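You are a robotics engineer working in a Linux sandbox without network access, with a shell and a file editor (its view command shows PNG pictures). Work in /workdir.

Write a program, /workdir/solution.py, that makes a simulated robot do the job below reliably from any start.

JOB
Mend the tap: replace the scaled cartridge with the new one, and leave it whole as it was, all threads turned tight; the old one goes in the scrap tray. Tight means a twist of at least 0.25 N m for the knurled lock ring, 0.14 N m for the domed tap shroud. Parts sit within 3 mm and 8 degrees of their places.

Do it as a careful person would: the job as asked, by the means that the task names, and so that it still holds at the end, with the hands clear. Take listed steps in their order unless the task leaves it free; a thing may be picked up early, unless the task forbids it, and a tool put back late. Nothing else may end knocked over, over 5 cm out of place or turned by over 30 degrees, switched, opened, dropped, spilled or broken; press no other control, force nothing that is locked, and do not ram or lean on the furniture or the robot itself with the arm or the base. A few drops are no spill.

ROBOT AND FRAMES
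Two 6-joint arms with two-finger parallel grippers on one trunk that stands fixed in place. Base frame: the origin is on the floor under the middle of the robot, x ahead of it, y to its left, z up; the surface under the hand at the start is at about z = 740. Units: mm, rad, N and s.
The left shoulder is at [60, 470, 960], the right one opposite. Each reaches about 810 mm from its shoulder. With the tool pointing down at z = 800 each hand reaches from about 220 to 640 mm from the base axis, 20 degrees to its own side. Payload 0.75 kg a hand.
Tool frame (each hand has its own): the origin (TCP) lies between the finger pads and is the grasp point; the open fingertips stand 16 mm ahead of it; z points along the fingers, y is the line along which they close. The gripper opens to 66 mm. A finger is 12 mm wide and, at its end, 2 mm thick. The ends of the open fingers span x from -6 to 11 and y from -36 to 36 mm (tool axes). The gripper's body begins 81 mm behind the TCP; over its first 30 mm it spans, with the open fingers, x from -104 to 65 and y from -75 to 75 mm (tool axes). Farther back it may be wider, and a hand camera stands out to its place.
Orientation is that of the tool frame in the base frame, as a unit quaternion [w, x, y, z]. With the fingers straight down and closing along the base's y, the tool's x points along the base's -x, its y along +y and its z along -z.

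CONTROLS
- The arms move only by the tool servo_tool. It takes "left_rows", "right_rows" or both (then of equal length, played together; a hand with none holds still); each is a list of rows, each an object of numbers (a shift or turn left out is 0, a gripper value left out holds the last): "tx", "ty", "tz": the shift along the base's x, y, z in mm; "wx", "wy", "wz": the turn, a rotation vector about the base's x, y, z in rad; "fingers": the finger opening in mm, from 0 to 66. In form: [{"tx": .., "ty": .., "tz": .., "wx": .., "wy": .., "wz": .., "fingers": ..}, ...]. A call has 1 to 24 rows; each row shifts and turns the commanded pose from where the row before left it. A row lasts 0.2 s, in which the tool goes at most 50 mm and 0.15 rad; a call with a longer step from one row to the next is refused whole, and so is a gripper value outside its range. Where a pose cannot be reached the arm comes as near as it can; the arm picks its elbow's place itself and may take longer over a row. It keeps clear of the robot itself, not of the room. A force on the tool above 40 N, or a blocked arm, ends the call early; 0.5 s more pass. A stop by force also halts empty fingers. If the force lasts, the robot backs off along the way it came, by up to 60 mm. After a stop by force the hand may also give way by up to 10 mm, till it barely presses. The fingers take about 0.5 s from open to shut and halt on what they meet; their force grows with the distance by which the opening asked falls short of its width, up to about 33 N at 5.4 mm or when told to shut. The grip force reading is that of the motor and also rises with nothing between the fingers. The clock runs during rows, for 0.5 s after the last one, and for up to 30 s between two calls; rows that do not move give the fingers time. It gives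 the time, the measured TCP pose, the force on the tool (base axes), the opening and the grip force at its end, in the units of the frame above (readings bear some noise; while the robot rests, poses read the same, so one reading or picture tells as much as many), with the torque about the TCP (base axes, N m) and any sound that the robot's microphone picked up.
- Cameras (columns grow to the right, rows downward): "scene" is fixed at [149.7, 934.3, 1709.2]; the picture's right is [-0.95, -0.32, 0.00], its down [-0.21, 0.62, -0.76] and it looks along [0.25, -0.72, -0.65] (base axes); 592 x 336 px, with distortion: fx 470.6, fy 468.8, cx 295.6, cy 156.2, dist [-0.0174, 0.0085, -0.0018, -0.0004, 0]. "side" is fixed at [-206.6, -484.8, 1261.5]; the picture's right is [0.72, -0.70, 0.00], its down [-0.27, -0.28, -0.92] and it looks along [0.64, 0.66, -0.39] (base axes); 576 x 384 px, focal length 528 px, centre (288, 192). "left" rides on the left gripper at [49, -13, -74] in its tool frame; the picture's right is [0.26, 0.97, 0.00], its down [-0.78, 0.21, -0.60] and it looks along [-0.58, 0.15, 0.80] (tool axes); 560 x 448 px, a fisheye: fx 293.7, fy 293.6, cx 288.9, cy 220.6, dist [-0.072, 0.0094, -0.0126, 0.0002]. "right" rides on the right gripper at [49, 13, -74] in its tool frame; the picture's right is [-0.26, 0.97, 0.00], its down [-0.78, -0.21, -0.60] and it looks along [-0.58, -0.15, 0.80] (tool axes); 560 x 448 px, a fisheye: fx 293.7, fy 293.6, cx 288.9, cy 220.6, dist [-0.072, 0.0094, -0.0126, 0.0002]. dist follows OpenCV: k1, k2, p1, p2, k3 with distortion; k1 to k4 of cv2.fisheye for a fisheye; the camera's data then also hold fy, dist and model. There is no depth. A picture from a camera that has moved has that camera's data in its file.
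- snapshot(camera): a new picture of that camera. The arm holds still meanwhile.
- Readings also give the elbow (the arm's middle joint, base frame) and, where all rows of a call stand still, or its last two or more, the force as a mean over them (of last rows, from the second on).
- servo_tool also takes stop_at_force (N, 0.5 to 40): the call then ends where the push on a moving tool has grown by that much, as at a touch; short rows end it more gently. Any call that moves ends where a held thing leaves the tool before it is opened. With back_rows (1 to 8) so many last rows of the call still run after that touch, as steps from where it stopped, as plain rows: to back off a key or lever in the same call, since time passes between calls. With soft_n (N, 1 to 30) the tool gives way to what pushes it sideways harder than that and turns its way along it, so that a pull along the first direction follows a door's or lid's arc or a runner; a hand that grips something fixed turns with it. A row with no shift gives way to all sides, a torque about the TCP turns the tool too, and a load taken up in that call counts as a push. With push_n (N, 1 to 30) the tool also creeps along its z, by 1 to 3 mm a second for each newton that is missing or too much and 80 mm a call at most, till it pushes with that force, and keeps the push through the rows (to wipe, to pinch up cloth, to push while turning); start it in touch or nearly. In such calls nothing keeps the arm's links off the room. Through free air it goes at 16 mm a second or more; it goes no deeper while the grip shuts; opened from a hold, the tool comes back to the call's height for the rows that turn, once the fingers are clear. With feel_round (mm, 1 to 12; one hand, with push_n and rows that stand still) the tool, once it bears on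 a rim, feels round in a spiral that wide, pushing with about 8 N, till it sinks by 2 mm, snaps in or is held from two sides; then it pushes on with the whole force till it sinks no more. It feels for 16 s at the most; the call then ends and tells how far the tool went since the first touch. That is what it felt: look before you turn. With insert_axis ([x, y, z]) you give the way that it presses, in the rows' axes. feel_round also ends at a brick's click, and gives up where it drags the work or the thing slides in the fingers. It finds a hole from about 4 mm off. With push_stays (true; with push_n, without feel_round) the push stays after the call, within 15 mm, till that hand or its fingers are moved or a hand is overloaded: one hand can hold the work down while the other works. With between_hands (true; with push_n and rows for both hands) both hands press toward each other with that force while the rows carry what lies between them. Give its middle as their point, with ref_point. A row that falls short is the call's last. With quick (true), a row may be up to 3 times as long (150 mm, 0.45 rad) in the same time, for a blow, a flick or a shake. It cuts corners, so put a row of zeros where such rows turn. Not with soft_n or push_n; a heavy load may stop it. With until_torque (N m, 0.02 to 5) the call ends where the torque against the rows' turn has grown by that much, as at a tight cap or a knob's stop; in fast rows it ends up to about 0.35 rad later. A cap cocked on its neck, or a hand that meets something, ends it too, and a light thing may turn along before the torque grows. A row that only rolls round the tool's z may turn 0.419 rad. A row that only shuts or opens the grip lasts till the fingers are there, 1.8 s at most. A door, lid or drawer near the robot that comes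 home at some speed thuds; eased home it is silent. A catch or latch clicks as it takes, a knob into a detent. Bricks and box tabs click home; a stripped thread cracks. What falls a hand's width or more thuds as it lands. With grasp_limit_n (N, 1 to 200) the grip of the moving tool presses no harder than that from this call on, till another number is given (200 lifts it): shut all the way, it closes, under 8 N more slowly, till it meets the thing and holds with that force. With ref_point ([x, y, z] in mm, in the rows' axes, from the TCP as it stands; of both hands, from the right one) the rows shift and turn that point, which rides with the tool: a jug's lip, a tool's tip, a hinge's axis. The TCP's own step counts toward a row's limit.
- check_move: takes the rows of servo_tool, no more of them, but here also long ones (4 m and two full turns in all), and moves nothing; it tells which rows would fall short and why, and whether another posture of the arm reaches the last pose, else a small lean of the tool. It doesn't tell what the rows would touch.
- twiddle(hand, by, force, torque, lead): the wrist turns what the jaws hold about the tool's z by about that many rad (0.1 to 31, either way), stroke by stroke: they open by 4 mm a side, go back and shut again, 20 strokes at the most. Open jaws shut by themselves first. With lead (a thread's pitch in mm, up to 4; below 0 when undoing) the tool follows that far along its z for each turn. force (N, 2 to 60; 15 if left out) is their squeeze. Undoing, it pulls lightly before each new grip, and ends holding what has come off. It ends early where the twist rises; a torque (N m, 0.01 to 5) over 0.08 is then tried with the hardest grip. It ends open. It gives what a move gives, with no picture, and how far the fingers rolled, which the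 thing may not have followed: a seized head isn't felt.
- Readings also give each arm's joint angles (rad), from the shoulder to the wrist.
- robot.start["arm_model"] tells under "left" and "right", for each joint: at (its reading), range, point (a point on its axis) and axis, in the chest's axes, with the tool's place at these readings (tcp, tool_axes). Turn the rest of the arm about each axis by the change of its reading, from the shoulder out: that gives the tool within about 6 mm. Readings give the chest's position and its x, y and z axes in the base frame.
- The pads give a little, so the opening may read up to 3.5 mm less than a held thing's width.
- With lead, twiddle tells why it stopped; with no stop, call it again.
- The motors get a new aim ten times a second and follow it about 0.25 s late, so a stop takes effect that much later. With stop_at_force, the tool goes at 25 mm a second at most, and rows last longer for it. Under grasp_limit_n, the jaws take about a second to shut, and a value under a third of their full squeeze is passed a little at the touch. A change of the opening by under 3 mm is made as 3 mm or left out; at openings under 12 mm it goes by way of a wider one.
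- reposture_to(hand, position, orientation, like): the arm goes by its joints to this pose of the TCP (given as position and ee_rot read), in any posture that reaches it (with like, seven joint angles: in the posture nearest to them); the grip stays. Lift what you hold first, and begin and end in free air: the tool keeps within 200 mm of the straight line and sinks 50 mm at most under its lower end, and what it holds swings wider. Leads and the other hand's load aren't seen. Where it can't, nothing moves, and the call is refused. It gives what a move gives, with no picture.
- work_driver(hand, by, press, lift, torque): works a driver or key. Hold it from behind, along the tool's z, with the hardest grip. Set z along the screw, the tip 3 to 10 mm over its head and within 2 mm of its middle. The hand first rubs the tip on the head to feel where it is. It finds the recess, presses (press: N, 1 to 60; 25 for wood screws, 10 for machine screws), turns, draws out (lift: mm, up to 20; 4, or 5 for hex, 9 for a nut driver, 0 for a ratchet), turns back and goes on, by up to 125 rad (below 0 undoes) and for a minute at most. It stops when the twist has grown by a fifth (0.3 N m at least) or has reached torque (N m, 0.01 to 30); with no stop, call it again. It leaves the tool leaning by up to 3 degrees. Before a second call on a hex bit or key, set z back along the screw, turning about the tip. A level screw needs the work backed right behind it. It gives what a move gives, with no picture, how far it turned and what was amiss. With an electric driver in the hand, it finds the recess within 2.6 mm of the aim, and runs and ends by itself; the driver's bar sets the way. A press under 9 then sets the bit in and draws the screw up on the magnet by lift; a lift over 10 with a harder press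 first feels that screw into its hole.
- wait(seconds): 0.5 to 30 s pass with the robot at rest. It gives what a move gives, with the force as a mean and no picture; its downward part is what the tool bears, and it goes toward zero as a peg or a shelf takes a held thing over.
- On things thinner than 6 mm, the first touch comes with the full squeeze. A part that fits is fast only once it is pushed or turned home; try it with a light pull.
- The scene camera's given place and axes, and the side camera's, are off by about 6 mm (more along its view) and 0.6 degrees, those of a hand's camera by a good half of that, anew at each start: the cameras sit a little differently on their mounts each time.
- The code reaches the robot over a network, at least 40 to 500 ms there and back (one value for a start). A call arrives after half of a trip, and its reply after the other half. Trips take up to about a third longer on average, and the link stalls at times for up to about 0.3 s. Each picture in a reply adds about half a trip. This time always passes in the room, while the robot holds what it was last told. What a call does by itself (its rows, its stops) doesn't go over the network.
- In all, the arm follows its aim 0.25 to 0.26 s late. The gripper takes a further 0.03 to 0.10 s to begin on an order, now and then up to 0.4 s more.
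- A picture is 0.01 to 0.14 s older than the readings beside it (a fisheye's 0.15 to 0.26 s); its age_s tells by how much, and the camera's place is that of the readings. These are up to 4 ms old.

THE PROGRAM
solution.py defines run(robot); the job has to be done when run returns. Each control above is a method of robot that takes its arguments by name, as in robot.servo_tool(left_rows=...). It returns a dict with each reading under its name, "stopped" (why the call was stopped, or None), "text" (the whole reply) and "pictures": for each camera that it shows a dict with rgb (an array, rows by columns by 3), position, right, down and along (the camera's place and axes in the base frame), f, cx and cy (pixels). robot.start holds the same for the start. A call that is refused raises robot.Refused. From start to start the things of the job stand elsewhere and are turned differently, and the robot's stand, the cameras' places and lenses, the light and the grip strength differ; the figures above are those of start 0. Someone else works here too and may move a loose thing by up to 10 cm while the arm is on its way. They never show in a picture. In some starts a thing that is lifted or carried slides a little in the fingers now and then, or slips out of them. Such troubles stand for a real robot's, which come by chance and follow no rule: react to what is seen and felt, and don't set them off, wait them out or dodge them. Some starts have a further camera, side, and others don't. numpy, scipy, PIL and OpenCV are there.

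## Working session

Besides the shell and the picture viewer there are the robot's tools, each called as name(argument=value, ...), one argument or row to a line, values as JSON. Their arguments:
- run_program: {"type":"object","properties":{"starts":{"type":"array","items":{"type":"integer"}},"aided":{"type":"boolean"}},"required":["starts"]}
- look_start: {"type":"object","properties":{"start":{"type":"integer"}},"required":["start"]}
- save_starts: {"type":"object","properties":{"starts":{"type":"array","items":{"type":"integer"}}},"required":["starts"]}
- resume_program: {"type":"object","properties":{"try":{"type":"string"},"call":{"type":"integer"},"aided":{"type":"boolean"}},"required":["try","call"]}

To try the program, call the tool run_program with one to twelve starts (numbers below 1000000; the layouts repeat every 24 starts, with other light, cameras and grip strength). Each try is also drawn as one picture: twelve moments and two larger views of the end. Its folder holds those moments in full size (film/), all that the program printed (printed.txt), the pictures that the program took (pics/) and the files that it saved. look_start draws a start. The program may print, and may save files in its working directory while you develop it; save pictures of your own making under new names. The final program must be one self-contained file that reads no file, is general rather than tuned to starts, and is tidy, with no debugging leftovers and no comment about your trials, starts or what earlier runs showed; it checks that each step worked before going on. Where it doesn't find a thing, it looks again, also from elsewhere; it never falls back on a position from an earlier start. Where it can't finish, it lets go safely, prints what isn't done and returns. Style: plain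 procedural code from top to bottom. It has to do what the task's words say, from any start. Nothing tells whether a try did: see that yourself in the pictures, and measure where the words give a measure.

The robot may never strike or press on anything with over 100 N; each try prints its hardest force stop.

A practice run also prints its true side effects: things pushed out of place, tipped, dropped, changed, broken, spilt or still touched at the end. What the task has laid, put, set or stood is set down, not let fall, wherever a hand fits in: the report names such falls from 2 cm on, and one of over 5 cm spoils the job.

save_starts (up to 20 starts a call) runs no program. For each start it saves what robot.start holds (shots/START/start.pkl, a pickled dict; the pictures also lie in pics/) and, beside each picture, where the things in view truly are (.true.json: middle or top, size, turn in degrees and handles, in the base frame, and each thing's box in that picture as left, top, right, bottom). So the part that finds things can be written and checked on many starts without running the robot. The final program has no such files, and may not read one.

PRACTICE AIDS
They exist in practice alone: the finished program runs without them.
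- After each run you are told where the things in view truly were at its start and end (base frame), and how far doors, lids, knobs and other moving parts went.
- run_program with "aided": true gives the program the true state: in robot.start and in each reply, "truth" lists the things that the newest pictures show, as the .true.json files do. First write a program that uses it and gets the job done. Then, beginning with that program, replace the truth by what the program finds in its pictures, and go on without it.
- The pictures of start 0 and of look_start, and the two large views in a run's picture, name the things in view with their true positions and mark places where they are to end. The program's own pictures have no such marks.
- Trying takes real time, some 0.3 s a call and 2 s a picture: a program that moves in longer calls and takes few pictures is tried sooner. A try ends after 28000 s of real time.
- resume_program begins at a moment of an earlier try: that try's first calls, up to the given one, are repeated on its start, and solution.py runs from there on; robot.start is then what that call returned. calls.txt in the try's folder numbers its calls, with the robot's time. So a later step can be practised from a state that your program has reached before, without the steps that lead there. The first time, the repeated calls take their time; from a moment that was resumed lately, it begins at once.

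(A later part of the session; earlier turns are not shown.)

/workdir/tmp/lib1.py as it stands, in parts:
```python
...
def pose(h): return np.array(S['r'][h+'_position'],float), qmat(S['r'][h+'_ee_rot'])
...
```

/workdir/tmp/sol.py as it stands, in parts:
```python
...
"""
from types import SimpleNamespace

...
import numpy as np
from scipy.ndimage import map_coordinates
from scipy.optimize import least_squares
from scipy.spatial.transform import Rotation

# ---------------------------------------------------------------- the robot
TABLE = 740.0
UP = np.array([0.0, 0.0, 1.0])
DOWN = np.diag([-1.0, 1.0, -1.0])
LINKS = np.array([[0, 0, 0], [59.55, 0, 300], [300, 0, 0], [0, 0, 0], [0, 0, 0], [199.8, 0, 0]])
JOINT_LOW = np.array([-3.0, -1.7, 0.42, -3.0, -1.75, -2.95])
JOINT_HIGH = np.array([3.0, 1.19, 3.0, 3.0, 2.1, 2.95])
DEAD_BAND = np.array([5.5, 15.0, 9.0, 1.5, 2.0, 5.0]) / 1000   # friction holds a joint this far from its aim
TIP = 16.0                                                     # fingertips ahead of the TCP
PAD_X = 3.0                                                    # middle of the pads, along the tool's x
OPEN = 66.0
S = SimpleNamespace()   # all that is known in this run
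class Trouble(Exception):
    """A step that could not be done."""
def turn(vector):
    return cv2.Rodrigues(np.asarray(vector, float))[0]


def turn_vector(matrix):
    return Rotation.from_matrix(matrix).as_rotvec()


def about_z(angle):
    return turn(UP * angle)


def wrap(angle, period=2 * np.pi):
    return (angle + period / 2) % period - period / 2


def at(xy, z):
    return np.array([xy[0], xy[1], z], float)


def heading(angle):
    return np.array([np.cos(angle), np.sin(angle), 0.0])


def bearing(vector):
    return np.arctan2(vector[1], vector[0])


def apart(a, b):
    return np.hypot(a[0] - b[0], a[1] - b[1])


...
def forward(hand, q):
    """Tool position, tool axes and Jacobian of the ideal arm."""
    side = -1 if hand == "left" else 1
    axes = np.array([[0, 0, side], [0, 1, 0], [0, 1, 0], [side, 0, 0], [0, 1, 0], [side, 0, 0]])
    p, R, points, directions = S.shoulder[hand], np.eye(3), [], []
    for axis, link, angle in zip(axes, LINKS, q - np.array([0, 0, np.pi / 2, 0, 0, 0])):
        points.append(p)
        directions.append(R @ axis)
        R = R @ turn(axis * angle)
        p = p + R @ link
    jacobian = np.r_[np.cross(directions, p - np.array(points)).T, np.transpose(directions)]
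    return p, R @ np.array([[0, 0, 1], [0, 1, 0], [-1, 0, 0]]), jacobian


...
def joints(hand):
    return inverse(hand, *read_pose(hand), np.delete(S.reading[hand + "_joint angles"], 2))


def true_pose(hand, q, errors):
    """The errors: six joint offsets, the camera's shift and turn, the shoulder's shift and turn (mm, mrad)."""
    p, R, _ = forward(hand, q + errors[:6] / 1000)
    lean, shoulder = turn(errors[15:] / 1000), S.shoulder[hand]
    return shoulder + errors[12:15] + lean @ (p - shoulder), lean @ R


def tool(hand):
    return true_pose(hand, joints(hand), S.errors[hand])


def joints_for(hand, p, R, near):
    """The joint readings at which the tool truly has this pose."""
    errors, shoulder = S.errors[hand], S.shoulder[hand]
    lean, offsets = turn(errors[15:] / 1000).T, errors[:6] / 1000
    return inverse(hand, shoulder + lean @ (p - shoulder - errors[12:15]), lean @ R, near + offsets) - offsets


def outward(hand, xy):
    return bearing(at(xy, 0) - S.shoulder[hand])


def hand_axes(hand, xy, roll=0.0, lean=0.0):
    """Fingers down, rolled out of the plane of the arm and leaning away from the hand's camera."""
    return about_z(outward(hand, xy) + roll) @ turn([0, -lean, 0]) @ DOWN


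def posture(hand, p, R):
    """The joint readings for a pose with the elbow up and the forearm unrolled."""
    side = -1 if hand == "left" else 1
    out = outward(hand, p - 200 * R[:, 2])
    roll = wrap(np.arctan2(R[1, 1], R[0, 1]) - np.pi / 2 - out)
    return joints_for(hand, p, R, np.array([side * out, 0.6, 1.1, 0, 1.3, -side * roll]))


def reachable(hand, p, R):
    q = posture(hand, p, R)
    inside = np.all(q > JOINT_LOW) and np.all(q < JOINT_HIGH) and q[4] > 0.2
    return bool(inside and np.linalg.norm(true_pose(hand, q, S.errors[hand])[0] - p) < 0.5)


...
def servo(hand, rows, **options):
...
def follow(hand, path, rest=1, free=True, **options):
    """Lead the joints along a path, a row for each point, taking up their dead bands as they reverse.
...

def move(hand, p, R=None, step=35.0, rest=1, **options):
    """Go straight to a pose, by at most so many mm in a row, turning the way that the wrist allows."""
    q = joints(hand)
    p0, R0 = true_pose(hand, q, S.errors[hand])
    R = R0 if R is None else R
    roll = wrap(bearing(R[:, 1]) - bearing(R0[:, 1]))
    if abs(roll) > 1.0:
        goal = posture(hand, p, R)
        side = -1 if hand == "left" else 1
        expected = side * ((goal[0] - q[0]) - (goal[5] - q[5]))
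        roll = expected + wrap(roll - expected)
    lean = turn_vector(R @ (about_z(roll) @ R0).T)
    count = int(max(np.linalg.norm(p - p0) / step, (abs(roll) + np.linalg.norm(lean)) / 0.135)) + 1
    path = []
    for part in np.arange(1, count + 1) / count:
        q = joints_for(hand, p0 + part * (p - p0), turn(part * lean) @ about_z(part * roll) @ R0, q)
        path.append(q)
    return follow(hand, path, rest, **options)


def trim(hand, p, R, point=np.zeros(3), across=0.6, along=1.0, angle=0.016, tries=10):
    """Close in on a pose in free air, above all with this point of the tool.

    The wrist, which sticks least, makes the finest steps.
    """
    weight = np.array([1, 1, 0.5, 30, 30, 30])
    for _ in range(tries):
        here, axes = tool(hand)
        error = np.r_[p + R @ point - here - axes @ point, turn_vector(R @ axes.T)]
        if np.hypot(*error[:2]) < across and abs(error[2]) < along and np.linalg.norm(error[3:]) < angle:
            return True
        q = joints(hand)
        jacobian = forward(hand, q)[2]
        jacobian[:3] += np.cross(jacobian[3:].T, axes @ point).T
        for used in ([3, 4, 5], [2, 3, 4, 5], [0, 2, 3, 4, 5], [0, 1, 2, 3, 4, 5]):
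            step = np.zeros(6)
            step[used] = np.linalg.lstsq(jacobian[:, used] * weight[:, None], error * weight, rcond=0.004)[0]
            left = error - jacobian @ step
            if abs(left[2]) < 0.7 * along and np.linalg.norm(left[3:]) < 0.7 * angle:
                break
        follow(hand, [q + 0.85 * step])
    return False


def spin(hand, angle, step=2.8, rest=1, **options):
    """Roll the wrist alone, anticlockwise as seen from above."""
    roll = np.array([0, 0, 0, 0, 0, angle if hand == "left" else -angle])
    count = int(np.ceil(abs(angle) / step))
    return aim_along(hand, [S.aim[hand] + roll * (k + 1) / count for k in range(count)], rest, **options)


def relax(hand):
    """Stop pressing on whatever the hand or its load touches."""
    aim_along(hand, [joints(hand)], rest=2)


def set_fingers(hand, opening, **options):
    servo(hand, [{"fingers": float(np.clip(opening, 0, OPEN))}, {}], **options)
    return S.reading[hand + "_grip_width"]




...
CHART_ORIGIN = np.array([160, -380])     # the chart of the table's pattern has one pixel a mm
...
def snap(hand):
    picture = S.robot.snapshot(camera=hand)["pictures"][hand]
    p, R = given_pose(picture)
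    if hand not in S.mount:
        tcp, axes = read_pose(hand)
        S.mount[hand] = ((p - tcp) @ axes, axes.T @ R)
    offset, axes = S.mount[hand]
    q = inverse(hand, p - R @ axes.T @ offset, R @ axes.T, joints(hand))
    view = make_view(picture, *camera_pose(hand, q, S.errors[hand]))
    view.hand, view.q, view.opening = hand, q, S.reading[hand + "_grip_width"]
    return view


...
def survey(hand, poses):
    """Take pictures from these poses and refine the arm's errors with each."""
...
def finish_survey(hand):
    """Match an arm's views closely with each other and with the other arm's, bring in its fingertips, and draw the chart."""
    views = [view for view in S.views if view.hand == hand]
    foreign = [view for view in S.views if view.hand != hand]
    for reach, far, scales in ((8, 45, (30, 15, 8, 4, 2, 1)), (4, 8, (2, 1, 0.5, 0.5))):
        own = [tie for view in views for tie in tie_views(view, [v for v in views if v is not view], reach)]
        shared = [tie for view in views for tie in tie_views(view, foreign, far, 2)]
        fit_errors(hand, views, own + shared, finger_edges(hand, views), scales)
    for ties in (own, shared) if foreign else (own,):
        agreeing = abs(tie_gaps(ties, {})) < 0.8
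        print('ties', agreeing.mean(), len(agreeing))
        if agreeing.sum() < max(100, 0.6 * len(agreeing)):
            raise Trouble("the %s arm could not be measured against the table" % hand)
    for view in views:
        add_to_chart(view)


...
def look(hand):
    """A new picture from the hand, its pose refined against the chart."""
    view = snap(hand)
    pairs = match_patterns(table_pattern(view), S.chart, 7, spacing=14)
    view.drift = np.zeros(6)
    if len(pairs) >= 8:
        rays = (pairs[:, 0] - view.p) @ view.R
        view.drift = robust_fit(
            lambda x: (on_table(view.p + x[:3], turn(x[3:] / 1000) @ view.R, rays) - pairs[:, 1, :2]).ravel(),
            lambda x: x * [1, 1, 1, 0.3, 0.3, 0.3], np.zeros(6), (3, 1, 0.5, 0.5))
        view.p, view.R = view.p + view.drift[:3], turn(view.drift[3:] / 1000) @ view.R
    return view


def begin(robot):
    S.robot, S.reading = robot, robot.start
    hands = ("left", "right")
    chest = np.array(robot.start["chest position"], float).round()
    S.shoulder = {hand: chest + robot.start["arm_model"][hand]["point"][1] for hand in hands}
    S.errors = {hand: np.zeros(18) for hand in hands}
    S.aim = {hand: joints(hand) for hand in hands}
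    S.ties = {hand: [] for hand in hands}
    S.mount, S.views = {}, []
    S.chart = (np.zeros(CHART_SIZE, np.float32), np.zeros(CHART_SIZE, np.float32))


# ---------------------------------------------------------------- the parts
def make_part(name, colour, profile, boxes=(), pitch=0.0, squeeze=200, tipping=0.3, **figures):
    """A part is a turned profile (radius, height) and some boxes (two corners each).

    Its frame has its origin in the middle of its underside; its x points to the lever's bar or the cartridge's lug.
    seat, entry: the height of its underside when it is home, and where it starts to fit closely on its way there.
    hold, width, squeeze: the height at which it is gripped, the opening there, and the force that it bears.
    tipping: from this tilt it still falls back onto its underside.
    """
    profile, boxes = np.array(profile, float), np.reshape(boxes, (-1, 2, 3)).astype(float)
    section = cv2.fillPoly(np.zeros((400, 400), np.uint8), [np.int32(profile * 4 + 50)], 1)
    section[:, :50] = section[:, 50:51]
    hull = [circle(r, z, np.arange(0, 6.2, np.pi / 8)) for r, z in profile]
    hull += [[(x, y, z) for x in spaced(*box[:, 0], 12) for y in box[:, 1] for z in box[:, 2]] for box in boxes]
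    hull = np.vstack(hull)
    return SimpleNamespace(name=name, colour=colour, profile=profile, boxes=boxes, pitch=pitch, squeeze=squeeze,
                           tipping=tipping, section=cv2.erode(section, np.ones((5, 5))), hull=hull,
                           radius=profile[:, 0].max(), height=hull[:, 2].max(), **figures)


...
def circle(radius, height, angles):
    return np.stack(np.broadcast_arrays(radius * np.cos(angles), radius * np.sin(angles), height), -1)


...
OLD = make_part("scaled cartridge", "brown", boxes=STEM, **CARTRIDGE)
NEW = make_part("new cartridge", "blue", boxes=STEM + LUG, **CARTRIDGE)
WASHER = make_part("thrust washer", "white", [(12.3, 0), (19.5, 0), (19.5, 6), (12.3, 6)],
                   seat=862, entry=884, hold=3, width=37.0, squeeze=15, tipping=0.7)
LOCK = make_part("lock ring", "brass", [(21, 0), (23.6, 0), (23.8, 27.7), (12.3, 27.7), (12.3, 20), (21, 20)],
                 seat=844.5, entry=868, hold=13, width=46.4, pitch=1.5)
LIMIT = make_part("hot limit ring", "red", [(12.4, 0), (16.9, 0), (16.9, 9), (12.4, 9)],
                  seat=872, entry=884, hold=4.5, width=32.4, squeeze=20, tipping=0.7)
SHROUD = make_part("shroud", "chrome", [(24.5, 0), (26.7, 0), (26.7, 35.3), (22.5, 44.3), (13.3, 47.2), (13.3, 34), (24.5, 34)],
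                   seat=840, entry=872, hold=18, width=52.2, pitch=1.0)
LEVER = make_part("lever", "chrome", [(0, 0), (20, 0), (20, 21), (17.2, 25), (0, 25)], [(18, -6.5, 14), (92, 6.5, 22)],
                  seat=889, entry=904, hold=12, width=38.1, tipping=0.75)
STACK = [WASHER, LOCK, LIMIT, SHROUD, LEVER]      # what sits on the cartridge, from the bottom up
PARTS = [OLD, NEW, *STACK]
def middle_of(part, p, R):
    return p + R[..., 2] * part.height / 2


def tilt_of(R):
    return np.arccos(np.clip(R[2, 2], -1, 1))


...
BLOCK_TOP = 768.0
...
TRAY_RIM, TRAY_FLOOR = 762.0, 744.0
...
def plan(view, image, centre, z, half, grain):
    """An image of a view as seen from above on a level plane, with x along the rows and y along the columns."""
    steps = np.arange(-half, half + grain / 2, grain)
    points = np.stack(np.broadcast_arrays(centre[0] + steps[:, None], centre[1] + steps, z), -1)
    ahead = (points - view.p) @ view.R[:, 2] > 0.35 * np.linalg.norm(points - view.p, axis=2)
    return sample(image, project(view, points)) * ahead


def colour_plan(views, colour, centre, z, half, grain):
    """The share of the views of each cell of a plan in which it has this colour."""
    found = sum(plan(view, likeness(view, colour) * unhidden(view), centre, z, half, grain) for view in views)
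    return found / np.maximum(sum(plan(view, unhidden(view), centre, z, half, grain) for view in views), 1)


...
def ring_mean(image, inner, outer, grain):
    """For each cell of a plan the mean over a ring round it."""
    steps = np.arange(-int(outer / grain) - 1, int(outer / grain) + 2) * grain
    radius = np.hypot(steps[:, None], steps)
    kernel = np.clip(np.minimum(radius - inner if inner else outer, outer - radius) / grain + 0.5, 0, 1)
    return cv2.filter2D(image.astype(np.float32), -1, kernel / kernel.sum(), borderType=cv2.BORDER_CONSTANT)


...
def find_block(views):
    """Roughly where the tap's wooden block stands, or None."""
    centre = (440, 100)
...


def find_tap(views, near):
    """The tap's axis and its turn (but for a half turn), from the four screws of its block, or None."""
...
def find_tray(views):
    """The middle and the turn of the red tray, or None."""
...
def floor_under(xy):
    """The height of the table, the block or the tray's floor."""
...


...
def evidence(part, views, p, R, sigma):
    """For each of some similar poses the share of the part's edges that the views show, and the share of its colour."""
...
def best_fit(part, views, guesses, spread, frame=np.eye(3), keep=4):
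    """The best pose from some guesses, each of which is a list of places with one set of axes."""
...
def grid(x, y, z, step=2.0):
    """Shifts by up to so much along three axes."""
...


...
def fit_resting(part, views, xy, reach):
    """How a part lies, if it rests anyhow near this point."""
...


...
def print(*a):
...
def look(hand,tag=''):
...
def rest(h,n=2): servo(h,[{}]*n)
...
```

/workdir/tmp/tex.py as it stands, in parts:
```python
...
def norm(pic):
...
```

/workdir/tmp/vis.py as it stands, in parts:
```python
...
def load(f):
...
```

```bash
cd /workdir; mkdir -p old; cp src/d_job.py old/d_job_v1.py; rm src/d_job.py
python3 - <<'E'
s=open('src/a_arm.py').read()
a=s.index('def move(hand'); b=s.index('def trim(')
s=s[:a]+'''def way(hand, p, R, step):
    """Poses, so many mm apart at the most, on the straight way to a pose. They turn the way that the wrist allows."""
    q, (p0, R0) = joints(hand), tool(hand)
    roll = wrap(bearing(R[:, 1]) - bearing(R0[:, 1]))
    if abs(roll) > 1.0:
        goal = posture(hand, p, R)
        expected = SIDE[hand] * ((goal[0] - q[0]) - (goal[5] - q[5]))
        roll = expected + wrap(roll - expected)
    lean = turn_vector(R @ (about_z(roll) @ R0).T)
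    count = int(max(np.linalg.norm(p - p0) / step, (abs(roll) + np.linalg.norm(lean)) / 0.135)) + 1
    return [(p0 + share * (p - p0), turn(share * lean) @ about_z(share * roll) @ R0) for share in np.arange(1, count + 1) / count]


def trace(hand, poses, **options):
    path = [joints(hand)]
    for p, R in poses:
        path.append(joints_for(hand, p, R, path[-1]))
    return follow(hand, path[1:], **options)


def move(hand, p, R=None, step=35.0, **options):
    return trace(hand, way(hand, p, tool(hand)[1] if R is None else R, step), **options)


'''+s[b:]
s=s.replace('''    side = -1 if hand == "left" else 1
    axes = np.array([[0, 0, side]''','''    side = SIDE[hand]
    axes = np.array([[0, 0, side]''')
s=s.replace('''    side = -1 if hand == "left" else 1
    out = outward(hand, p - 200 * R[:, 2])''','''    side, out = SIDE[hand], outward(hand, p - 200 * R[:, 2])''')
s=s.replace('''TABLE = 740.0
''','''HANDS = ("left", "right")
SIDE = {"left": -1, "right": 1}
TABLE = 740.0
''')
s=s.replace('''def reachable(hand, p, R):
    q = posture(hand, p, R)
    inside = np.all(q > JOINT_LOW) and np.all(q < JOINT_HIGH) and q[4] > 0.2
    return bool(inside and np.linalg.norm(true_pose(hand, q, S.errors[hand])[0] - p) < 0.5)
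''','''def strain(hand, p, R):
    """How much a pose twists the wrist; infinite if it is out of reach."""
    if np.linalg.norm(p - 200 * R[:, 2] - S.shoulder[hand]) > 620:
        return np.inf
    q = posture(hand, p, R)
    if np.any(q < JOINT_LOW) or np.any(q > JOINT_HIGH) or np.linalg.norm(true_pose(hand, q, S.errors[hand])[0] - p) > 0.5:
        return np.inf
    return 0.1 * abs(q[5]) + 0.2 * abs(q[3])
''')
s=s.replace("JOINT_LOW = np.array([-3.0, -1.7, 0.42, -3.0, -1.75, -2.95])\nJOINT_HIGH = np.array([3.0, 1.19, 3.0, 3.0, 2.1, 2.95])","JOINT_LOW = np.array([-3.0, -1.7, 0.42, -1.5, 0.3, -2.9])\nJOINT_HIGH = np.array([3.0, 1.17, 3.0, 1.5, 2.05, 2.9])")
s=s.replace('''def apart(a, b):''','''def unit(vector):
    return vector / (np.linalg.norm(vector) + 1e-12)


def apart(a, b):''')
s=s.replace("roll = np.array([0, 0, 0, 0, 0, angle if hand == \"left\" else -angle])","roll = np.array([0, 0, 0, 0, 0, -SIDE[hand] * angle])")
s=s.replace('''    return S.reading[hand + "_grip_width"]
''','''    return width_of(hand)


def width_of(hand):
    return S.reading[hand + "_grip_width"]
''')
open('src/a_arm.py','w').write(s)
s=open('src/b_cam.py').read()
s=s.replace("        print('ties', agreeing.mean(), len(agreeing))\n","")
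s=s.replace('''    hands = ("left", "right")
''','').replace("for hand in hands","for hand in HANDS")
s=s.replace('''hand, q, S.reading[hand + "_grip_width"]''','hand, q, width_of(hand)')
s=s.replace('''    """A new picture from the hand, its pose refined against the chart."""
''','''    """A new picture from the hand, once it is still, with its pose refined against the chart."""
    servo(hand, [{}])
''')
s=s.replace('''    S.mount, S.views = {}, []
''','''    S.load = {hand: None for hand in HANDS}
    S.mount, S.views, S.working = {}, [], "left"
''')
open('src/b_cam.py','w').write(s)
E
cat > src/d_room.py <<'E'
# ---------------------------------------------------------------- room to move
SPOUT = 0.87          # the spout's bearing in the tap's frame
HOME = {"left": at((330, 400), 1040), "right": at((300, -300), 1040)}


def obstacles(without=None):
    """Upright posts that stand for the things round the arms: x, y, radius and top."""
    tap, tray = about_z(S.yaw)[:2, :2], about_z(S.tray_yaw)[:2, :2]
    posts = [(*S.axis, 28, 858)] + [(150, y, 55, 835) for y in range(-600, 601, 40)]
    posts += [(*S.axis + d * heading(S.yaw + SPOUT)[:2], 14, min(864, 814 + 0.36 * d)) for d in range(40, 200, 15)]
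    posts += [(*S.axis + tap @ [x, y], 12, BLOCK_TOP) for x in np.linspace(-44, 44, 7) for y in np.linspace(-54, 54, 8)]
    posts += [(*S.tray + tray @ [x, y], 7, TRAY_RIM) for x in range(-60, 61, 10) for y in range(-50, 51, 10)
              if abs(x) == 60 or abs(y) == 50]
    for part in PARTS:
        if part is not without and part.place not in ("hand", "lost"):
            posts += [(x, y, 3, z) for x, y, z in part.p + part.hull @ part.R.T]
    return np.array(posts)


def finger_tips(opening):
    return np.array([(PAD_X + x, y * opening / 2, TIP) for x in (-6, 6) for y in (-1, 1)])


def hand_points(opening):
    """Points on the fingers, the gripper's body, its camera and the wrist, in the tool's frame."""
    fingers = [(PAD_X + x * (6 + 0.2 * back), side * (opening / 2 + y * (3 + 0.42 * back)), TIP - back)
               for back in range(0, 100, 12) for side in (-1, 1) for x in (-1, 1) for y in (0, 1)]
    body = [(x, y, -81) for x in (-104, -70, -35, 0, 35, 65) for y in (-75, -37, 0, 37, 75)]
    camera = [(x, y, -60) for x in (40, 65) for y in (-25, 0, 25)]
    wrist = [circle(55, z, np.arange(8) * np.pi / 4) for z in (-130, -170, -210)]
    return np.vstack([fingers, body, camera, *wrist])


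def room(points, posts):
    """The least distance from any of these points to the posts."""
    sideways = np.hypot(points[:, :1] - posts[:, 0], points[:, 1:2] - posts[:, 1]) - posts[:, 2]
    above = points[:, 2:] - posts[:, 3]
    return np.where((sideways > 0) & (above > 0), np.hypot(sideways, above), np.maximum(sideways, above)).min()


def awkwardness(hand, p, R, points, posts):
    """What speaks against a pose at which the hand has these points; infinite if there is no room or no reach."""
    cost = strain(hand, p, R)
    if np.isfinite(cost):
        placed = p + points @ R.T
        space = min(room(placed, posts), 3 * (placed[points[:, 2] < -50, 2].min() - TABLE - 6))
        cost += 0.1 * max(0, 20 - space) + strain(hand, p + UP * 110, R) if space > 1.5 else np.inf
    return cost


def free_spot(hands, near, radius, without):
    """The place on the bare table, within easy reach of these hands, that lies nearest to a point and has this much room."""
    bare = cv2.morphologyEx((S.chart[1] > 0).astype(np.uint8), cv2.MORPH_CLOSE, np.ones((15, 15)))
    margin = cv2.distanceTransform(np.pad(bare, 1), cv2.DIST_L2, 5)[1:-1, 1:-1]
    posts = obstacles(without)
    tall = posts[posts[:, 3] > 820]
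    spots = [xy for xy in np.argwhere(margin[::10, ::10] > 35) * 10 + CHART_ORIGIN
             if 270 < apart(xy, S.shoulder[hands[0]]) < 570 and apart(xy, S.shoulder[hands[-1]]) < 640]
    for share in (1.0, 0.8, 0.6):
        for xy in sorted(spots, key=lambda xy: apart(xy, near)):
            if room(at(xy, TABLE)[None], posts) > share * radius and room(at(xy, TABLE)[None], tall) > share * 105:
                return at(xy, TABLE)
    raise Trouble("there is no free place on the table")


def parking_spot(part):
    return free_spot(["left"], *(((450, 560), 120) if part is LEVER else ((380, 300), 75)), part)


def staging_spot(part):
    """A free place that both hands reach."""
    return free_spot(HANDS, (350, 0), 100 if part is LEVER else 60, part)


def clear_height(hand, p, R, posts):
    """The least height of the TCP at which the hand and its load pass well over all that is near this pose."""
    points, part = hand_points(width_of(hand)) @ R.T, S.load[hand]
    if part is not None:
        points = np.vstack([points, (part.held[0] + part.hull @ part.held[1].T) @ R.T - UP * 12])
    near = np.hypot(p[0] + points[:, :1] - posts[:, 0], p[1] + points[:, 1:2] - posts[:, 1]) < posts[:, 2] + 25
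    return (np.where(near, posts[:, 3], TABLE).max(1) - points[:, 2]).max() + 13


def travel(hand, p, R):
    """Go to a pose: straight up, across as high as the things on the way call for, and straight down."""
    posts, poses = obstacles(), [tool(hand), *way(hand, p, R, 28)]
    heights = np.array([max(here[2], clear_height(hand, here, axes, posts)) for here, axes in poses])
    for first, last in combinations(range(len(poses)), 2):
        heights[first:last + 1] = np.maximum(heights[first:last + 1], np.linspace(heights[first], heights[last], last + 1 - first))
    if heights[0] > poses[0][0][2] + 2:
        move(hand, at(poses[0][0], heights[0]), step=25)
    trace(hand, [(at(here, z), axes) for (here, axes), z in zip(poses[1:], heights[1:])])
    if heights[-1] > p[2] + 2:
        move(hand, p, R, step=25)


def stow(hand):
    if apart(tool(hand)[0], HOME[hand]) > 20:
        move(hand, tool(hand)[0] + UP * max(0, 870 - tool(hand)[0][2]))
        travel(hand, HOME[hand], hand_axes(hand, HOME[hand]))


def use(hand):
    """Let one hand work, while the other waits out of its way."""
    if hand != S.working:
        stow(S.working)
        S.working = hand


E
cat > src/e_find.py <<'E'
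# ---------------------------------------------------------------- keeping track of the parts
LOOKOUTS = {"left": [(400, 120, 0.3), (430, 130, 2.4), (420, 250, -1.2), (400, 450, 0.0), (450, 500, 1.6), (450, 450, -2.6)],
            "right": [(400, -100, -0.3), (430, -150, -2.4), (400, -350, 0.0), (430, -350, 2.4)]}


def convincing(part, fit):
    return fit.edges > part.least_edges and fit.colour > part.least_colour


def spin_spread(part):
    return 0.05 if len(part.boxes) else 1e-4


def locate(part, views, reach=12):
    """Measure anew where a resting part is. Tells whether it is still about there."""
    spread = [1.5, 1.5, 1e-3, 1e-4, 1e-4, spin_spread(part)] if tilt_of(part.R) < 0.01 else [1.5, 1.5, 0.7, 0.03, 0.03, 0.05]
    fit = best_fit(part, views, [(part.p + grid(reach, reach, 0), part.R)], spread)
    if convincing(part, fit):
        part.p, part.R = fit.p, fit.R
    return convincing(part, fit)


def inspect(target, distance):
    """Pictures of a point from up to three sides, by whichever hand gets there."""
    posts = obstacles()
    for hand, leans in product(HANDS, ([0.0], [0.0, 0.35, 0.6])):
        poses = []
        for lean, roll in product(leans, (-2.1, 0.0, 2.1) if len(leans) == 1 else (-0.9, 0.9, 0.0)):
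            R = hand_axes(hand, target, roll, lean)
            p = target - R[:, 2] * distance / np.cos(lean)
            p[2] = max(p[2], clear_height(hand, p, R, posts))
            if np.isfinite(strain(hand, p, R)) and all(roll != taken for taken, _, _ in poses):
                poses.append((roll, p, R))
        if len(poses) == 3:
            use(hand)
            set_fingers(hand, OPEN)
            views = []
            for _, p, R in sorted(poses, key=lambda pose: pose[0], reverse=bool(SIDE[hand] * joints(hand)[5] < 0)):
                travel(hand, p, R)
                views.append(look(hand))
            return views
    return []


def fit_spin(part, views, fit):
    """Find how a cartridge is turned: its square stem tells it finely, its lug which quarter it is."""
    guesses = [(fit.p, fit.R @ about_z(spin)) for spin in np.arange(0, np.pi / 2, 0.1)]
    fit = best_fit(part, views, guesses, [0.7, 0.7, 0.7, 0.02, 0.02, 0.06], fit.R, keep=2)
    quarters = [fit.R @ about_z(k * np.pi / 2) for k in range(4)]
    fit.R = max(quarters, key=lambda R: evidence(part, views, fit.p, R, 1)[0, 0])
    return fit


def found_near(part, xy, reach=24):
    """Look closely whether a part rests near a point, and note how."""
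    views = inspect(at(xy, TABLE + 15), 95)
    if not views:
        return False
    fit = fit_resting(part, views, xy, reach + 25 * (part is LEVER))
    if part in (OLD, NEW):
        fit = fit_spin(part, views, fit)
    if not convincing(part, fit):
        return False
    if part in (WASHER, LIMIT) and fit.R[2, 2] < 0:
        fit.p, fit.R = fit.p + fit.R[:, 2] * part.height, fit.R @ turn([np.pi, 0, 0])
    floor = floor_under(fit.p)
    if tilt_of(fit.R) < 0.08 and abs(fit.p[2] - floor) < 3:
        fit.p, fit.R = at(middle_of(part, fit.p, fit.R), floor), about_z(bearing(fit.R[:, 0]))
    part.p, part.R = fit.p, fit.R
    part.place = "tray" if floor_under(middle_of(part, fit.p, fit.R)) == TRAY_FLOOR else "table"
    return True


def found_on_tap(part):
    """Look closely whether a part is on the tap, home or caught on its way there, and note how."""
    views = inspect(at(S.axis, part.entry + part.height), 45)
    heights = at(S.axis, part.seat) + np.outer(np.arange(0, 908 - part.seat, 1.5), UP)
    guesses = [(heights, about_z(S.yaw + np.pi))]
    guesses += [((heights[:, None] + grid(4, 4, 0, 4)).reshape(-1, 3), turn(heading(way) * tilt) @ about_z(S.yaw + np.pi))
                for tilt in (0.2, 0.4) for way in np.arange(0, 6.2, np.pi / 4)]
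    fit = best_fit(part, views, guesses, [1, 1, 1.5, 0.05, 0.05, spin_spread(part)])
    if part in (OLD, NEW):
        fit = fit_spin(part, views, fit)
    if convincing(part, fit):
        part.p, part.R, part.place = fit.p, fit.R, "tap"
    return convincing(part, fit)


def sightings(part, views, last):
    """The places at which pictures from above show a patch of a part's colour, the likeliest first."""
    centre, half, grain = np.array([450, 100]), 700, 4
    shares = [colour_plan(views, part.colour, centre, TABLE + z, half, grain) for z in (6, 22, 40)]
    score = np.max([ring_mean(share ** 2, 0, 20, grain) - ring_mean(share, 50, 70, grain) for share in shares], 0)
    cells = np.argwhere((score > 0.04) & (score == cv2.dilate(score, np.ones((13, 13)))))
    posts, found = obstacles(part), []
    for cell in cells:
        xy = cell * grain + centre - half
        if xy[0] > 200 and min(apart(xy, S.shoulder[hand]) for hand in HANDS) < 740:
            known = room(at(xy, TABLE)[None], posts) < 8 or floor_under(xy) > TABLE
            found.append((score[tuple(cell)] * (0.15 if known else 1) * np.exp(-apart(xy, last) / 500), xy))
    return [xy for _, xy in sorted(found, key=lambda sighting: -sighting[0])]


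def search(part):
    """Find a part that is not where it was: on the tap, near its last place, or anywhere on the table."""
    last, part.place, views, tried = middle_of(part, part.p, part.R), "lost", [], []
    if found_on_tap(part) if apart(last, S.axis) < 50 else last[2] < 830 and found_near(part, last):
        return
    for hand in HANDS:
        use(hand)
        set_fingers(hand, OPEN)
        move(hand, at(tool(hand)[0], max(880, tool(hand)[0][2])))
        for x, y, roll in LOOKOUTS[hand]:
            travel(hand, at((x, y), 1020), hand_axes(hand, (x, y), roll))
            views.append(look(hand))
        for xy in [xy for xy in sightings(part, views, last) if all(apart(xy, other) > 15 for other in tried)][:4]:
            tried.append(xy)
            if found_near(part, xy):
                return
    if not found_on_tap(part):
        raise Trouble("the %s cannot be found" % part.name)


E
cat > src/f_handle.py <<'E'
# ---------------------------------------------------------------- handling parts
LEANS = (0.0, 0.2, -0.2, 0.35, -0.35, 0.5, -0.5, 0.6, -0.6, 0.7, -0.7, 0.8, 0.9)


def holds(part):
    """Where a resting part can be gripped: a point and the line along which the fingers close, in its frame, and the opening."""
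    if part is not LEVER:
        level = bearing(part.R[2]) + np.pi / 2
        return [(UP * part.hold, heading(level + angle), part.width) for angle in np.arange(0, 6.2, np.pi / 16)]
    angles = [np.pi / 2] if tilt_of(part.R) < 1.0 else [0.87, -0.87]
    ways = [(UP * part.hold, heading(angle), part.width) for angle in angles] + [(np.array([45, 0, 18]), UP, 7.0)]
    return [(point, side * line, width) for point, line, width in ways for side in (-1, 1)]


def opening_for(width):
    return min(OPEN, width + 22)


def grip_pose(part, point, R):
    """Where the TCP has to be to grip a part at this point of it, without the fingertips reaching below the part."""
    p = part.p + part.R @ point - R @ [0 if part.pitch else PAD_X - 1, 0, TIP - 8]
    lowest = part.p[2] + (part.hull @ part.R[2]).min()
    return p + UP * max(0, lowest + 0.7 - p[2] - (finger_tips(OPEN) @ R[2]).min())


def grip_axes(part, line, lean):
    y = part.R @ line
    z = turn(-y * lean) @ unit(y * y[2] - UP)
    return np.array([np.cross(y, z), y, z]).T


def grips(hand, part, lean):
    """The ways in which a hand can grip a resting part at this lean, the best first."""
    posts, found = obstacles(part), []
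    for point, line, width in holds(part):
        R = grip_axes(part, line, lean)
        p = grip_pose(part, point, R)
        if abs(R[2, 1]) < 0.5:
            cost = awkwardness(hand, p, R, hand_points(opening_for(width)), posts) + abs(lean) + 5 * abs(R[2, 1])
            found.append(SimpleNamespace(cost=cost, hand=hand, point=point, line=line, width=width, lean=lean,
                                         held=((part.p - p) @ R, R.T @ part.R)))
    return sorted((grip for grip in found if np.isfinite(grip.cost)), key=lambda grip: grip.cost)


def best_placing(hand, part, held, width, goal):
    """The best pose of a hand from which to leave what it holds at a goal: upright if that can be done, else lying."""
    offset, axes = held
    hull, posts = offset + part.hull @ axes.T, obstacles(part)
    points, middle = np.vstack([hand_points(opening_for(width)), hull]), middle_of(part, offset, axes)
    best = SimpleNamespace(cost=np.inf)
    for lying, up, tipping in ((0, axes[:, 2], part.tipping), (1, unit(axes[:, 2] * axes[2, 2] - UP), 0.25)):
        angle = np.arccos(np.clip(-up[2], -1, 1))
        for tilt in np.arange(0, tipping + 0.01, 0.05):
            level = DOWN @ turn(unit(np.cross(up, -UP)) * (angle - tilt))
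            depth = -min((hull @ level[2]).min(), (finger_tips(opening_for(width)) @ level[2]).min() - 0.5)
            base = 8 * lying + 4 * tilt + abs(angle - tilt)
            if angle - tilt > 0.92 or base > best.cost or lying and depth + middle @ level[2] > part.radius + 10:
                continue
            for roll in np.arange(-2.8, 2.9, 0.2):
                R = about_z(outward(hand, goal) + roll) @ level
                p = at(goal - R @ middle, goal[2] + depth)
                cost = base + lying * abs(R @ axes[:, 2] @ heading(outward(hand, goal)))
                cost += awkwardness(hand, p, R, points, posts) if cost < best.cost else 0
                if cost < best.cost:
                    best = SimpleNamespace(cost=cost, p=p, R=R, upright=not lying)
    return best


def close_on(hand, part, width):
    """Grip a part and note how it lies in the hand."""
    part.gripped = set_fingers(hand, 0, grasp_limit_n=part.squeeze)
    if abs(part.gripped - width) > 2.5:
        let_go(hand, width)
        raise Trouble("the fingers did not close on the %s" % part.name)
    p, R = tool(hand)
    part.held = ((part.p - p) @ R, R.T @ part.R)


def let_go(hand, width):
    relax(hand)
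    set_fingers(hand, opening_for(width))
    S.load[hand] = None


def in_hand(hand):
    """Check that a hand still has its load, and note where that is. A cartridge that slides is caught by its stem."""
    part, width = S.load[hand], width_of(hand)
    if part in (OLD, NEW) and 7 < width < 15 < part.gripped:
        part.held, part.gripped = (part.held[0] - part.held[1][:, 2] * 21, part.held[1]), width
    if abs(width - part.gripped) > 3:
        raise Trouble("the %s has slipped" % part.name)
    p, R = tool(hand)
    part.p, part.R = p + R @ part.held[0], R @ part.held[1]
    return part.p


def see_load(hand):
    """Measure how the load lies in the hand. Tells whether it was made out."""
    part, view = S.load[hand], look(hand)
    middle, (p, R) = middle_of(part, in_hand(hand), part.R), tool(hand)
    pitched = [turn(R[:, 1] * pitch) @ part.R for pitch in (0, -0.15, 0.15, -0.3, 0.3)]
    guesses = [(middle - axes[:, 2] * part.height / 2 + grid(8, 0, 14) @ R.T, axes) for axes in pitched]
    fit = best_fit(part, [view], guesses, [1.5, 0.6, 1.5, 0.015, 0.06, spin_spread(part)], R, keep=2)
    if convincing(part, fit):
        part.held = ((fit.p - p) @ R, R.T @ fit.R)
        in_hand(hand)
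    return convincing(part, fit)


def clear_of(part, p, R):
    """The place back along the tool's z at which the fingertips are clear of a part."""
    return p + R[:, 2] * (((part.p + part.hull @ part.R.T - p) @ R[:, 2]).min() - TIP - 18)


def pick_up(part, grip):
    hand = grip.hand
    use(hand)
    R = grip_axes(part, grip.line, grip.lean)
    travel(hand, clear_of(part, grip_pose(part, grip.point, R), R), R)
    set_fingers(hand, opening_for(grip.width))
    if not locate(part, [look(hand)]):
        raise Trouble("the %s is not where it was" % part.name)
    R = grip_axes(part, grip.line, grip.lean)
    p = grip_pose(part, grip.point, R)
    above = clear_of(part, p, R) + R[:, 2] * 8
    move(hand, above, R)
    trim(hand, above, R, across=1.5, along=3, angle=0.03)
    move(hand, p - R[:, 2] * 3, R, step=8)
    trim(hand, p, R)
    close_on(hand, part, grip.width)
    part.place, S.load[hand] = "hand", part


def placing_of(hand, goal):
    part = S.load[hand]
    placing = best_placing(hand, part, part.held, part.gripped, goal)
    if not np.isfinite(placing.cost):
        raise Trouble("the %s cannot be put down there" % part.name)
    return placing


def set_down(hand, goal):
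    """Lower the load till it rests at a goal, let go, and see how it has come to rest."""
    part = S.load[hand]
    placing = placing_of(hand, goal)
    travel(hand, placing.p + UP * 25, placing.R)
    see_load(hand)
    placing = placing_of(hand, goal)
    p, R = placing.p, placing.R
    if np.linalg.norm(turn_vector(R @ tool(hand)[1].T)) > 0.3:
        travel(hand, p + UP * 25, R)
    move(hand, p + UP * 10, R, step=8)
    trim(hand, p + UP * 8, R, across=2, along=2, angle=0.03)
    for push in (1, 3, 5, 7):
        before = in_hand(hand)[2]
        move(hand, p - UP * push, R, step=3, rest=2, free=False)
        if before - in_hand(hand)[2] < 0.4 or tool(hand)[0][2] < p[2] + 0.6:
            break
    let_go(hand, part.gripped)
    part.place = "tray" if goal[2] == TRAY_FLOOR else "table"
    move(hand, clear_of(part, p, R), R, step=12)
    stands = tilt_of(part.R) < 0.08
    if stands:
        part.p, part.R = at(part.p, goal[2]), about_z(bearing(part.R[:, 0]))
    if not (stands and locate(part, [look(hand)])):
        search(part)


def ferry(part, goals):
    """Carry a resting part to the first of these goals that a hand can bring it to, turning it as far upright as it can."""
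    plans = []
    for hand, lean in product(HANDS, LEANS):
        for grip, (rank, goal) in product(grips(hand, part, lean)[:2], enumerate(goals)):
            if grip.cost + 4 * rank < min([np.inf, *(plan[0] for plan in plans)]) and apart(goal, S.shoulder[hand]) < 740:
                plans.append((grip.cost + 4 * rank + best_placing(hand, part, grip.held, grip.width, goal).cost, grip, goal))
    cost, grip, goal = min(plans, key=lambda plan: plan[0], default=(np.inf, None, None))
    if not np.isfinite(cost):
        raise Trouble("no hand can take hold of the %s" % part.name)
    pick_up(part, grip)
    set_down(grip.hand, goal)


E
cat > src/g_job.py <<'E'
# ---------------------------------------------------------------- work at the tap, all with the left hand
STROKE = 2.4          # the wrist rolls this far to either side when it turns a thread
TIGHT = {LOCK.name: 0.38, SHROUD.name: 0.26}     # N m beyond the wrist's own friction


def roll_left():
    """How far the left hand is rolled out of the plane of its arm."""
    return joints("left")[5]


def pose_for(part, z, axes):
    """The pose of the tool at which the held part is on the tap's axis, at this height and with these axes."""
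    R = axes @ part.held[1].T
    return at(S.axis, z) - R @ part.held[0], R


def reach_onto_tap(part, R):
    """Bring the open fingers round a part that is on the tap."""
    use("left")
    part.p, part.R = at(S.axis, part.p[2]), about_z(bearing(part.R[:, 0]))
    p = grip_pose(part, UP * part.hold, R)
    above = at(p, max(935, clear_of(part, p, R)[2]))
    travel("left", above, R)
    set_fingers("left", opening_for(part.width))
    trim("left", above, R, across=1.5, along=3, angle=0.03)
    move("left", p + UP * 2, R, step=12)


def grip_on_tap(part, R):
    trim("left", grip_pose(part, UP * part.hold, R), R)
    close_on("left", part, part.width)


def unscrew(part):
    """Turn a part anticlockwise, stroke by stroke and under a light pull, till it follows the pull."""
    R = hand_axes("left", S.axis, -STROKE)
    reach_onto_tap(part, R)
    for _ in range(8):
        grip_on_tap(part, R)
        p = tool("left")[0]
        move("left", p + UP * 7, step=4, rest=2, free=False)
        spin("left", 2 * STROKE, rest=2)
        if tool("left")[0][2] > p[2] + 2.5:
            move("left", p + UP * 16, step=4, rest=2, free=False)
            if tool("left")[0][2] > p[2] + 10:
                return
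        let_go("left", part.width)
        part.p[2] = min(part.p[2] + 0.76 * part.pitch, max(part.p[2], part.seat + 3 * part.pitch))
        spin("left", -2 * STROKE)
    raise Trouble("the %s does not come unscrewed" % part.name)


def draw_off(part):
    """Draw the gripped part straight up off the tap, pulling harder step by step."""
    axes = about_z(bearing((tool("left")[1] @ part.held[1])[:, 0]))
    for lift in (12, 20, 28, 36):
        z = in_hand("left")[2]
        move("left", *pose_for(part, min(z + lift, max(z, part.entry) + lift), axes), step=4, rest=2, free=False)
        if in_hand("left")[2] > part.entry + 3:
            move("left", *pose_for(part, max(918, part.p[2]), axes), step=12)
            return
    let_go("left", part.gripped)
    raise Trouble("the %s does not come off" % part.name)


def spots_for(part):
    """Where a part waits its turn. The old cartridge waits where the right hand can take it on to the tray."""
    return [staging_spot(part)] if part is OLD else [parking_spot(part), staging_spot(part)]


def take_off(part):
    if part.place != "tap":
        return
    if tilt_of(part.R) > 0.12 or apart(part.p, S.axis) > 3:
        return ferry(part, spots_for(part))
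    if part.pitch:
        unscrew(part)
    else:
        R = about_z(wrap(bearing(part.R[:, 0]), np.pi) if part is LEVER else S.yaw) @ DOWN
        reach_onto_tap(part, R)
        grip_on_tap(part, R)
    part.place, S.load["left"] = "hand", part
    draw_off(part)
    set_down("left", spots_for(part)[0])


def scrap(part):
    """Bring a part into the tray, which is first looked for again."""
    for _ in range(4):
        if part.place == "tray":
            return
        if part.place == "tap":
            take_off(part)
        see_tray()
        ferry(part, [at(S.tray, TRAY_FLOOR), staging_spot(part)])
    raise Trouble("the %s is not in the tray" % part.name)


def see_tray():
    use("right")
    views = []
    for x, y, roll in ((380, -130, -0.4), (400, -250, 0.5), (430, 0, -1.5)):
        travel("right", at((x, y), 1000), hand_axes("right", (x, y), roll))
        views.append(look("right"))
        found = find_tray(views)
        if found and len(views) > 1:
            S.tray, S.tray_yaw = found
            return
    raise Trouble("the scrap tray cannot be found")


def fitting_axes(part, held):
    """The axes that a held part is to have on the tap."""
    if part in (NEW, LEVER):
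        return about_z(S.yaw + np.pi)
    return about_z(bearing((hand_axes("left", S.axis, 0.7) @ held[1])[:, 0]))


def fetch(part):
    """Take a part straight from above, in a way that suits the tap. If need be, first stand it upright within reach."""
    for _ in range(5):
        if tilt_of(part.R) < 0.08 and grips("left", part, 0.0):
            if part is NEW and not found_near(part, part.p, 9):
                raise Trouble("the %s is not where it was" % part.name)
            choices = []
            for grip in grips("left", part, 0.0):
                R = fitting_axes(part, grip.held) @ grip.held[1].T
                choices.append((grip.cost + 2 * strain("left", at(S.axis, 930), R), grip))
            cost, grip = min(choices, key=lambda choice: choice[0], default=(np.inf, None))
            if np.isfinite(cost):
                return pick_up(part, grip)
        ferry(part, spots_for(part))
    raise Trouble("the %s cannot be stood upright" % part.name)


def line_up(part, nudge):
    """Hold a part just over where it starts to fit, as it is seen to lie in the hand. Gives the pose for its seat."""
    for z, across in ((912, 1.5), (part.entry + 5, 0.6)):
        p, R = pose_for(part, max(z, part.entry + 5), fitting_axes(part, part.held))
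        move("left", p, R, step=8)
        trim("left", p, R, part.held[0], across=across, along=2)
        if not see_load("left"):
            raise Trouble("the %s cannot be made out in the hand" % part.name)
    p, R = pose_for(part, part.seat, fitting_axes(part, part.held))
    p = p + at(nudge, 0)
    trim("left", p + UP * (part.entry + 5 - part.seat), R, part.held[0], along=2)
    return p, R


def sink(part, p, R):
    """Lower a lined-up part onto the tap with a light push. Tells whether it went down as far as it should."""
    move("left", p + UP * (part.entry - 10 - part.seat), R, step=3, rest=2, free=False)
    if in_hand("left")[2] > part.entry - 3:
        return False
    resting = 3 * part.pitch
    for push, wiggle in ((3, 0), (9, 0), (15, 0), (15, 0.07), (15, -0.07), (21, 0), (27, 0))[:7 if part is NEW else 2]:
        move("left", p + UP * (resting - push), about_z(wiggle) @ R, step=4, rest=2, free=False)
        if in_hand("left")[2] < part.seat + resting + 0.7 and push > 3:
            break
    return part.p[2] < part.seat + resting + (6 if part is LEVER else 3)


def lower_onto_tap(part):
    travel("left", *pose_for(part, 918, fitting_axes(part, part.held)))
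    for nudge in ((0, 0), (0, 0), (1.2, 0), (-1.2, 0), (0, 1.2), (0, -1.2)):
        if sink(part, *line_up(part, nudge)):
            let_go("left", part.gripped)
            part.p, part.R, part.place = at(S.axis, part.seat + 3 * part.pitch), fitting_axes(part, part.held), "tap"
            return
        draw_off(part)
    raise Trouble("the %s does not go onto the tap" % part.name)


def screw_on(part):
    """Turn a part clockwise, stroke by stroke and at first under a light push, till it is tight."""
    R = hand_axes("left", S.axis, STROKE)
    turned, idle = 0.0, []
    for _ in range(8):
        spin("left", STROKE - roll_left())
        grip_on_tap(part, R)
        if turned < 7:
            move("left", tool("left")[0] - UP * 5, step=3, free=False)
        start = roll_left()
        while roll_left() > 0.3 - STROKE:
            if not spin("left", -min(1.3, roll_left() + STROKE), step=0.06, rest=2, until_torque=0.15):
                idle.append(S.reading["left_moment"][2])
                continue
            friction = np.clip(np.median(idle) if idle else 0.15, 0.05, 0.25)
            for _ in range(12):
                if S.reading["left_moment"][2] - friction > TIGHT[part.name]:
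                    return let_go("left", part.width)
                spin("left", -0.03 * part.pitch, step=0.02, rest=2)
        turned += start - roll_left()
        let_go("left", part.width)
        part.p[2] = max(part.seat, part.p[2] - part.pitch * (start - roll_left()) / (2 * np.pi))
    raise Trouble("the %s does not come tight" % part.name)


def press_home(part):
    """Press on the top of a part with the shut fingertips, till it clicks or bears about 35 N."""
    R = about_z(S.yaw) @ DOWN
    p = at(S.axis, part.seat + part.height + TIP) - R @ [PAD_X, 0, 0]
    travel("left", p + UP * 30, R)
    set_fingers("left", 0, grasp_limit_n=15)
    trim("left", p + UP * 20, R)
    for depth in range(0, 44, 6):
        if move("left", p - UP * depth, R, step=3, rest=2, free=False) or "snap" in S.reading["text"]:
            break
    relax("left")
    move("left", p + UP * 30, R, step=12)


def sits(part, slack=2.2):
    """Whether a part was last seen straight on the tap, the right way round and no more than this above its seat."""
    turned = abs(wrap(bearing(part.R[:, 0]) - S.yaw - np.pi)) if part is LEVER else 0
    return (part.place == "tap" and part.p[2] < part.seat + slack and apart(part.p, S.axis) < 2.2
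            and tilt_of(part.R) < 0.1 and turned < 0.12)


def put_on(part):
    if not sits(part, 2.2 + 3 * part.pitch + 4 * (part is LEVER)):
        take_off(part)
        fetch(part)
        lower_onto_tap(part)
    elif part.pitch:
        reach_onto_tap(part, hand_axes("left", S.axis, STROKE))
    if part.pitch:
        screw_on(part)
    move("left", clear_of(part, *tool("left")), step=15)
    if part is LEVER:
        press_home(part)
    if not found_on_tap(part):
        raise Trouble("the %s is not on the tap" % part.name)
    if not sits(part):
        take_off(part)
        raise Trouble("the %s did not sit right" % part.name)


# ---------------------------------------------------------------- the job
def survey_poses(hand, rows):
    side = -SIDE[hand]
    return [(np.array([x, side * y, z], float), hand_axes(hand, (x, side * y), side * roll, lean)) for x, y, z, roll, lean in rows]


def get_bearings():
    """Measure both arms, and find the tap, the tray and the new cartridge."""
    for hand in HANDS:
        set_fingers(hand, OPEN)
    move("right", HOME["right"], hand_axes("right", HOME["right"]))
    overview = [(380, 260, 1050, 0.3, 0), (380, 170, 1050, 0.3, 0), (400, 70, 1030, 0.1, 0.1), (430, 140, 1000, -0.7, 0)]
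    survey("left", survey_poses("left", overview))
    block = find_block(S.views)
    survey("left", survey_poses("left", [(*block, 965, roll, 0) for roll in (-0.5, 0.7, 2.0)]
                                + [(420, 330, 960, 1.0, 0), (370, 400, 880, 0, 0), (400, 440, 880, -1.2, 0.25)]))
    finish_survey("left")
    S.axis, yaw = find_tap(S.views, find_block(S.views[:4]))
    S.yaw = max((yaw, yaw + np.pi), key=lambda yaw: evidence(LEVER, S.views[4:7], at(S.axis, LEVER.seat), about_z(yaw + np.pi), 2)[0, 0])
    move("left", HOME["left"], hand_axes("left", HOME["left"]))
    survey("right", survey_poses("right", [(360, 170, 1040, 0.3, 0), (380, 70, 1030, 0.1, 0.1), (430, 140, 1000, -0.7, 0),
                                           (430, 120, 950, 0.8, 0), (440, 130, 950, 2.0, 0), (440, 110, 900, 0, 0.3),
                                           (360, 100, 880, -0.3, 0), (380, 300, 880, -1.2, 0.25)]))
    finish_survey("right")
    move("right", HOME["right"], hand_axes("right", HOME["right"]))
    S.tray, S.tray_yaw = find_tray(S.views)
    for part in PARTS:
        part.p, part.R, part.place = at(S.axis, part.seat), about_z(S.yaw + np.pi), "tap"
    NEW.place = "lost"
    NEW.p = at(sightings(NEW, S.views, S.axis)[0], TABLE)
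    search(NEW)


def free_hand(hand):
    """Put down whatever a hand still holds, or else open it, and draw it back."""
    relax(hand)
    part, (p, R) = S.load[hand], tool(hand)
    at_tap = apart(p, S.axis) < 30 and p[2] < 975
    if part is not None and width_of(hand) > 3 and (not at_tap or abs(width_of(hand) - part.gripped) < 3):
        part.gripped = width_of(hand)
        if at_tap:
            draw_off(part)
        set_down(hand, spots_for(part)[0] if hand == "left" else staging_spot(part))
    else:
        let_go(hand, width_of(hand) if part is None else part.gripped)
        move(hand, p - R[:, 2] * np.clip(1000 - p[2], 0, 70), R, step=12, free=False)


def persist(step, part):
    """Do a step; after a mishap free the hand, find the part again, and go on from how things then stand."""
    trouble = None
    for _ in range(7):
        try:
            if trouble:
                free_hand(S.working)
                search(part)
            return step(part)
        except Trouble as new:
            trouble = new
            print("Trying again: %s." % trouble)
    raise trouble


def run(robot):
    steps = [(take_off, part) for part in [*STACK[::-1], OLD]] + [(scrap, OLD)] + [(put_on, part) for part in [NEW, *STACK]]
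    begin(robot)
    try:
        get_bearings()
        while steps:
            persist(*steps[0])
            steps.pop(0)
        print("The tap is mended.")
    except Trouble as trouble:
        print("Giving up: %s." % trouble)
        free_hand(S.working)
    stow(S.working)
E
python3 - <<'E'
s=open('/workdir/src/a_arm.py').read()
s=s.replace("from types import SimpleNamespace","from itertools import combinations, product\nfrom types import SimpleNamespace").replace("from scipy.ndimage import map_coordinates\nfrom scipy.optimize import least_squares\n","")
open('/workdir/src/a_arm.py','w').write(s)
s=open('/workdir/src/bz_parts.py').read()
s=s.replace("def make_part(name, colour, profile, boxes=(), pitch=0.0, squeeze=200, tipping=0.3, **figures):","def make_part(name, colour, profile, boxes=(), pitch=0.0, squeeze=200, tipping=0.3, least_edges=0.28, least_colour=0.25, **figures):")
s=s.replace("hull=hull,\n","hull=hull,\n                           least_edges=least_edges, least_colour=least_colour,\n")
open('/workdir/src/bz_parts.py','w').write(s)
E
cat > build.sh <<'E'
#!/bin/bash
# usage: build.sh experiment.py  (dev build);  build.sh final
cd /workdir/src; cat a_arm.py <(echo; echo) b_cam.py <(echo) bz_parts.py c_see.py c2_fit.py d_room.py e_find.py f_handle.py g_job.py > ../tmp/clean.py
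cat ../tmp/clean.py dev.py <(echo) > ../tmp/sol.py
if [ "$1" = final ]; then cp ../tmp/clean.py ../solution.py; else cat ../tmp/sol.py ${1:+../$1} > ../solution.py; fi
E
```

```text
(no output)
```

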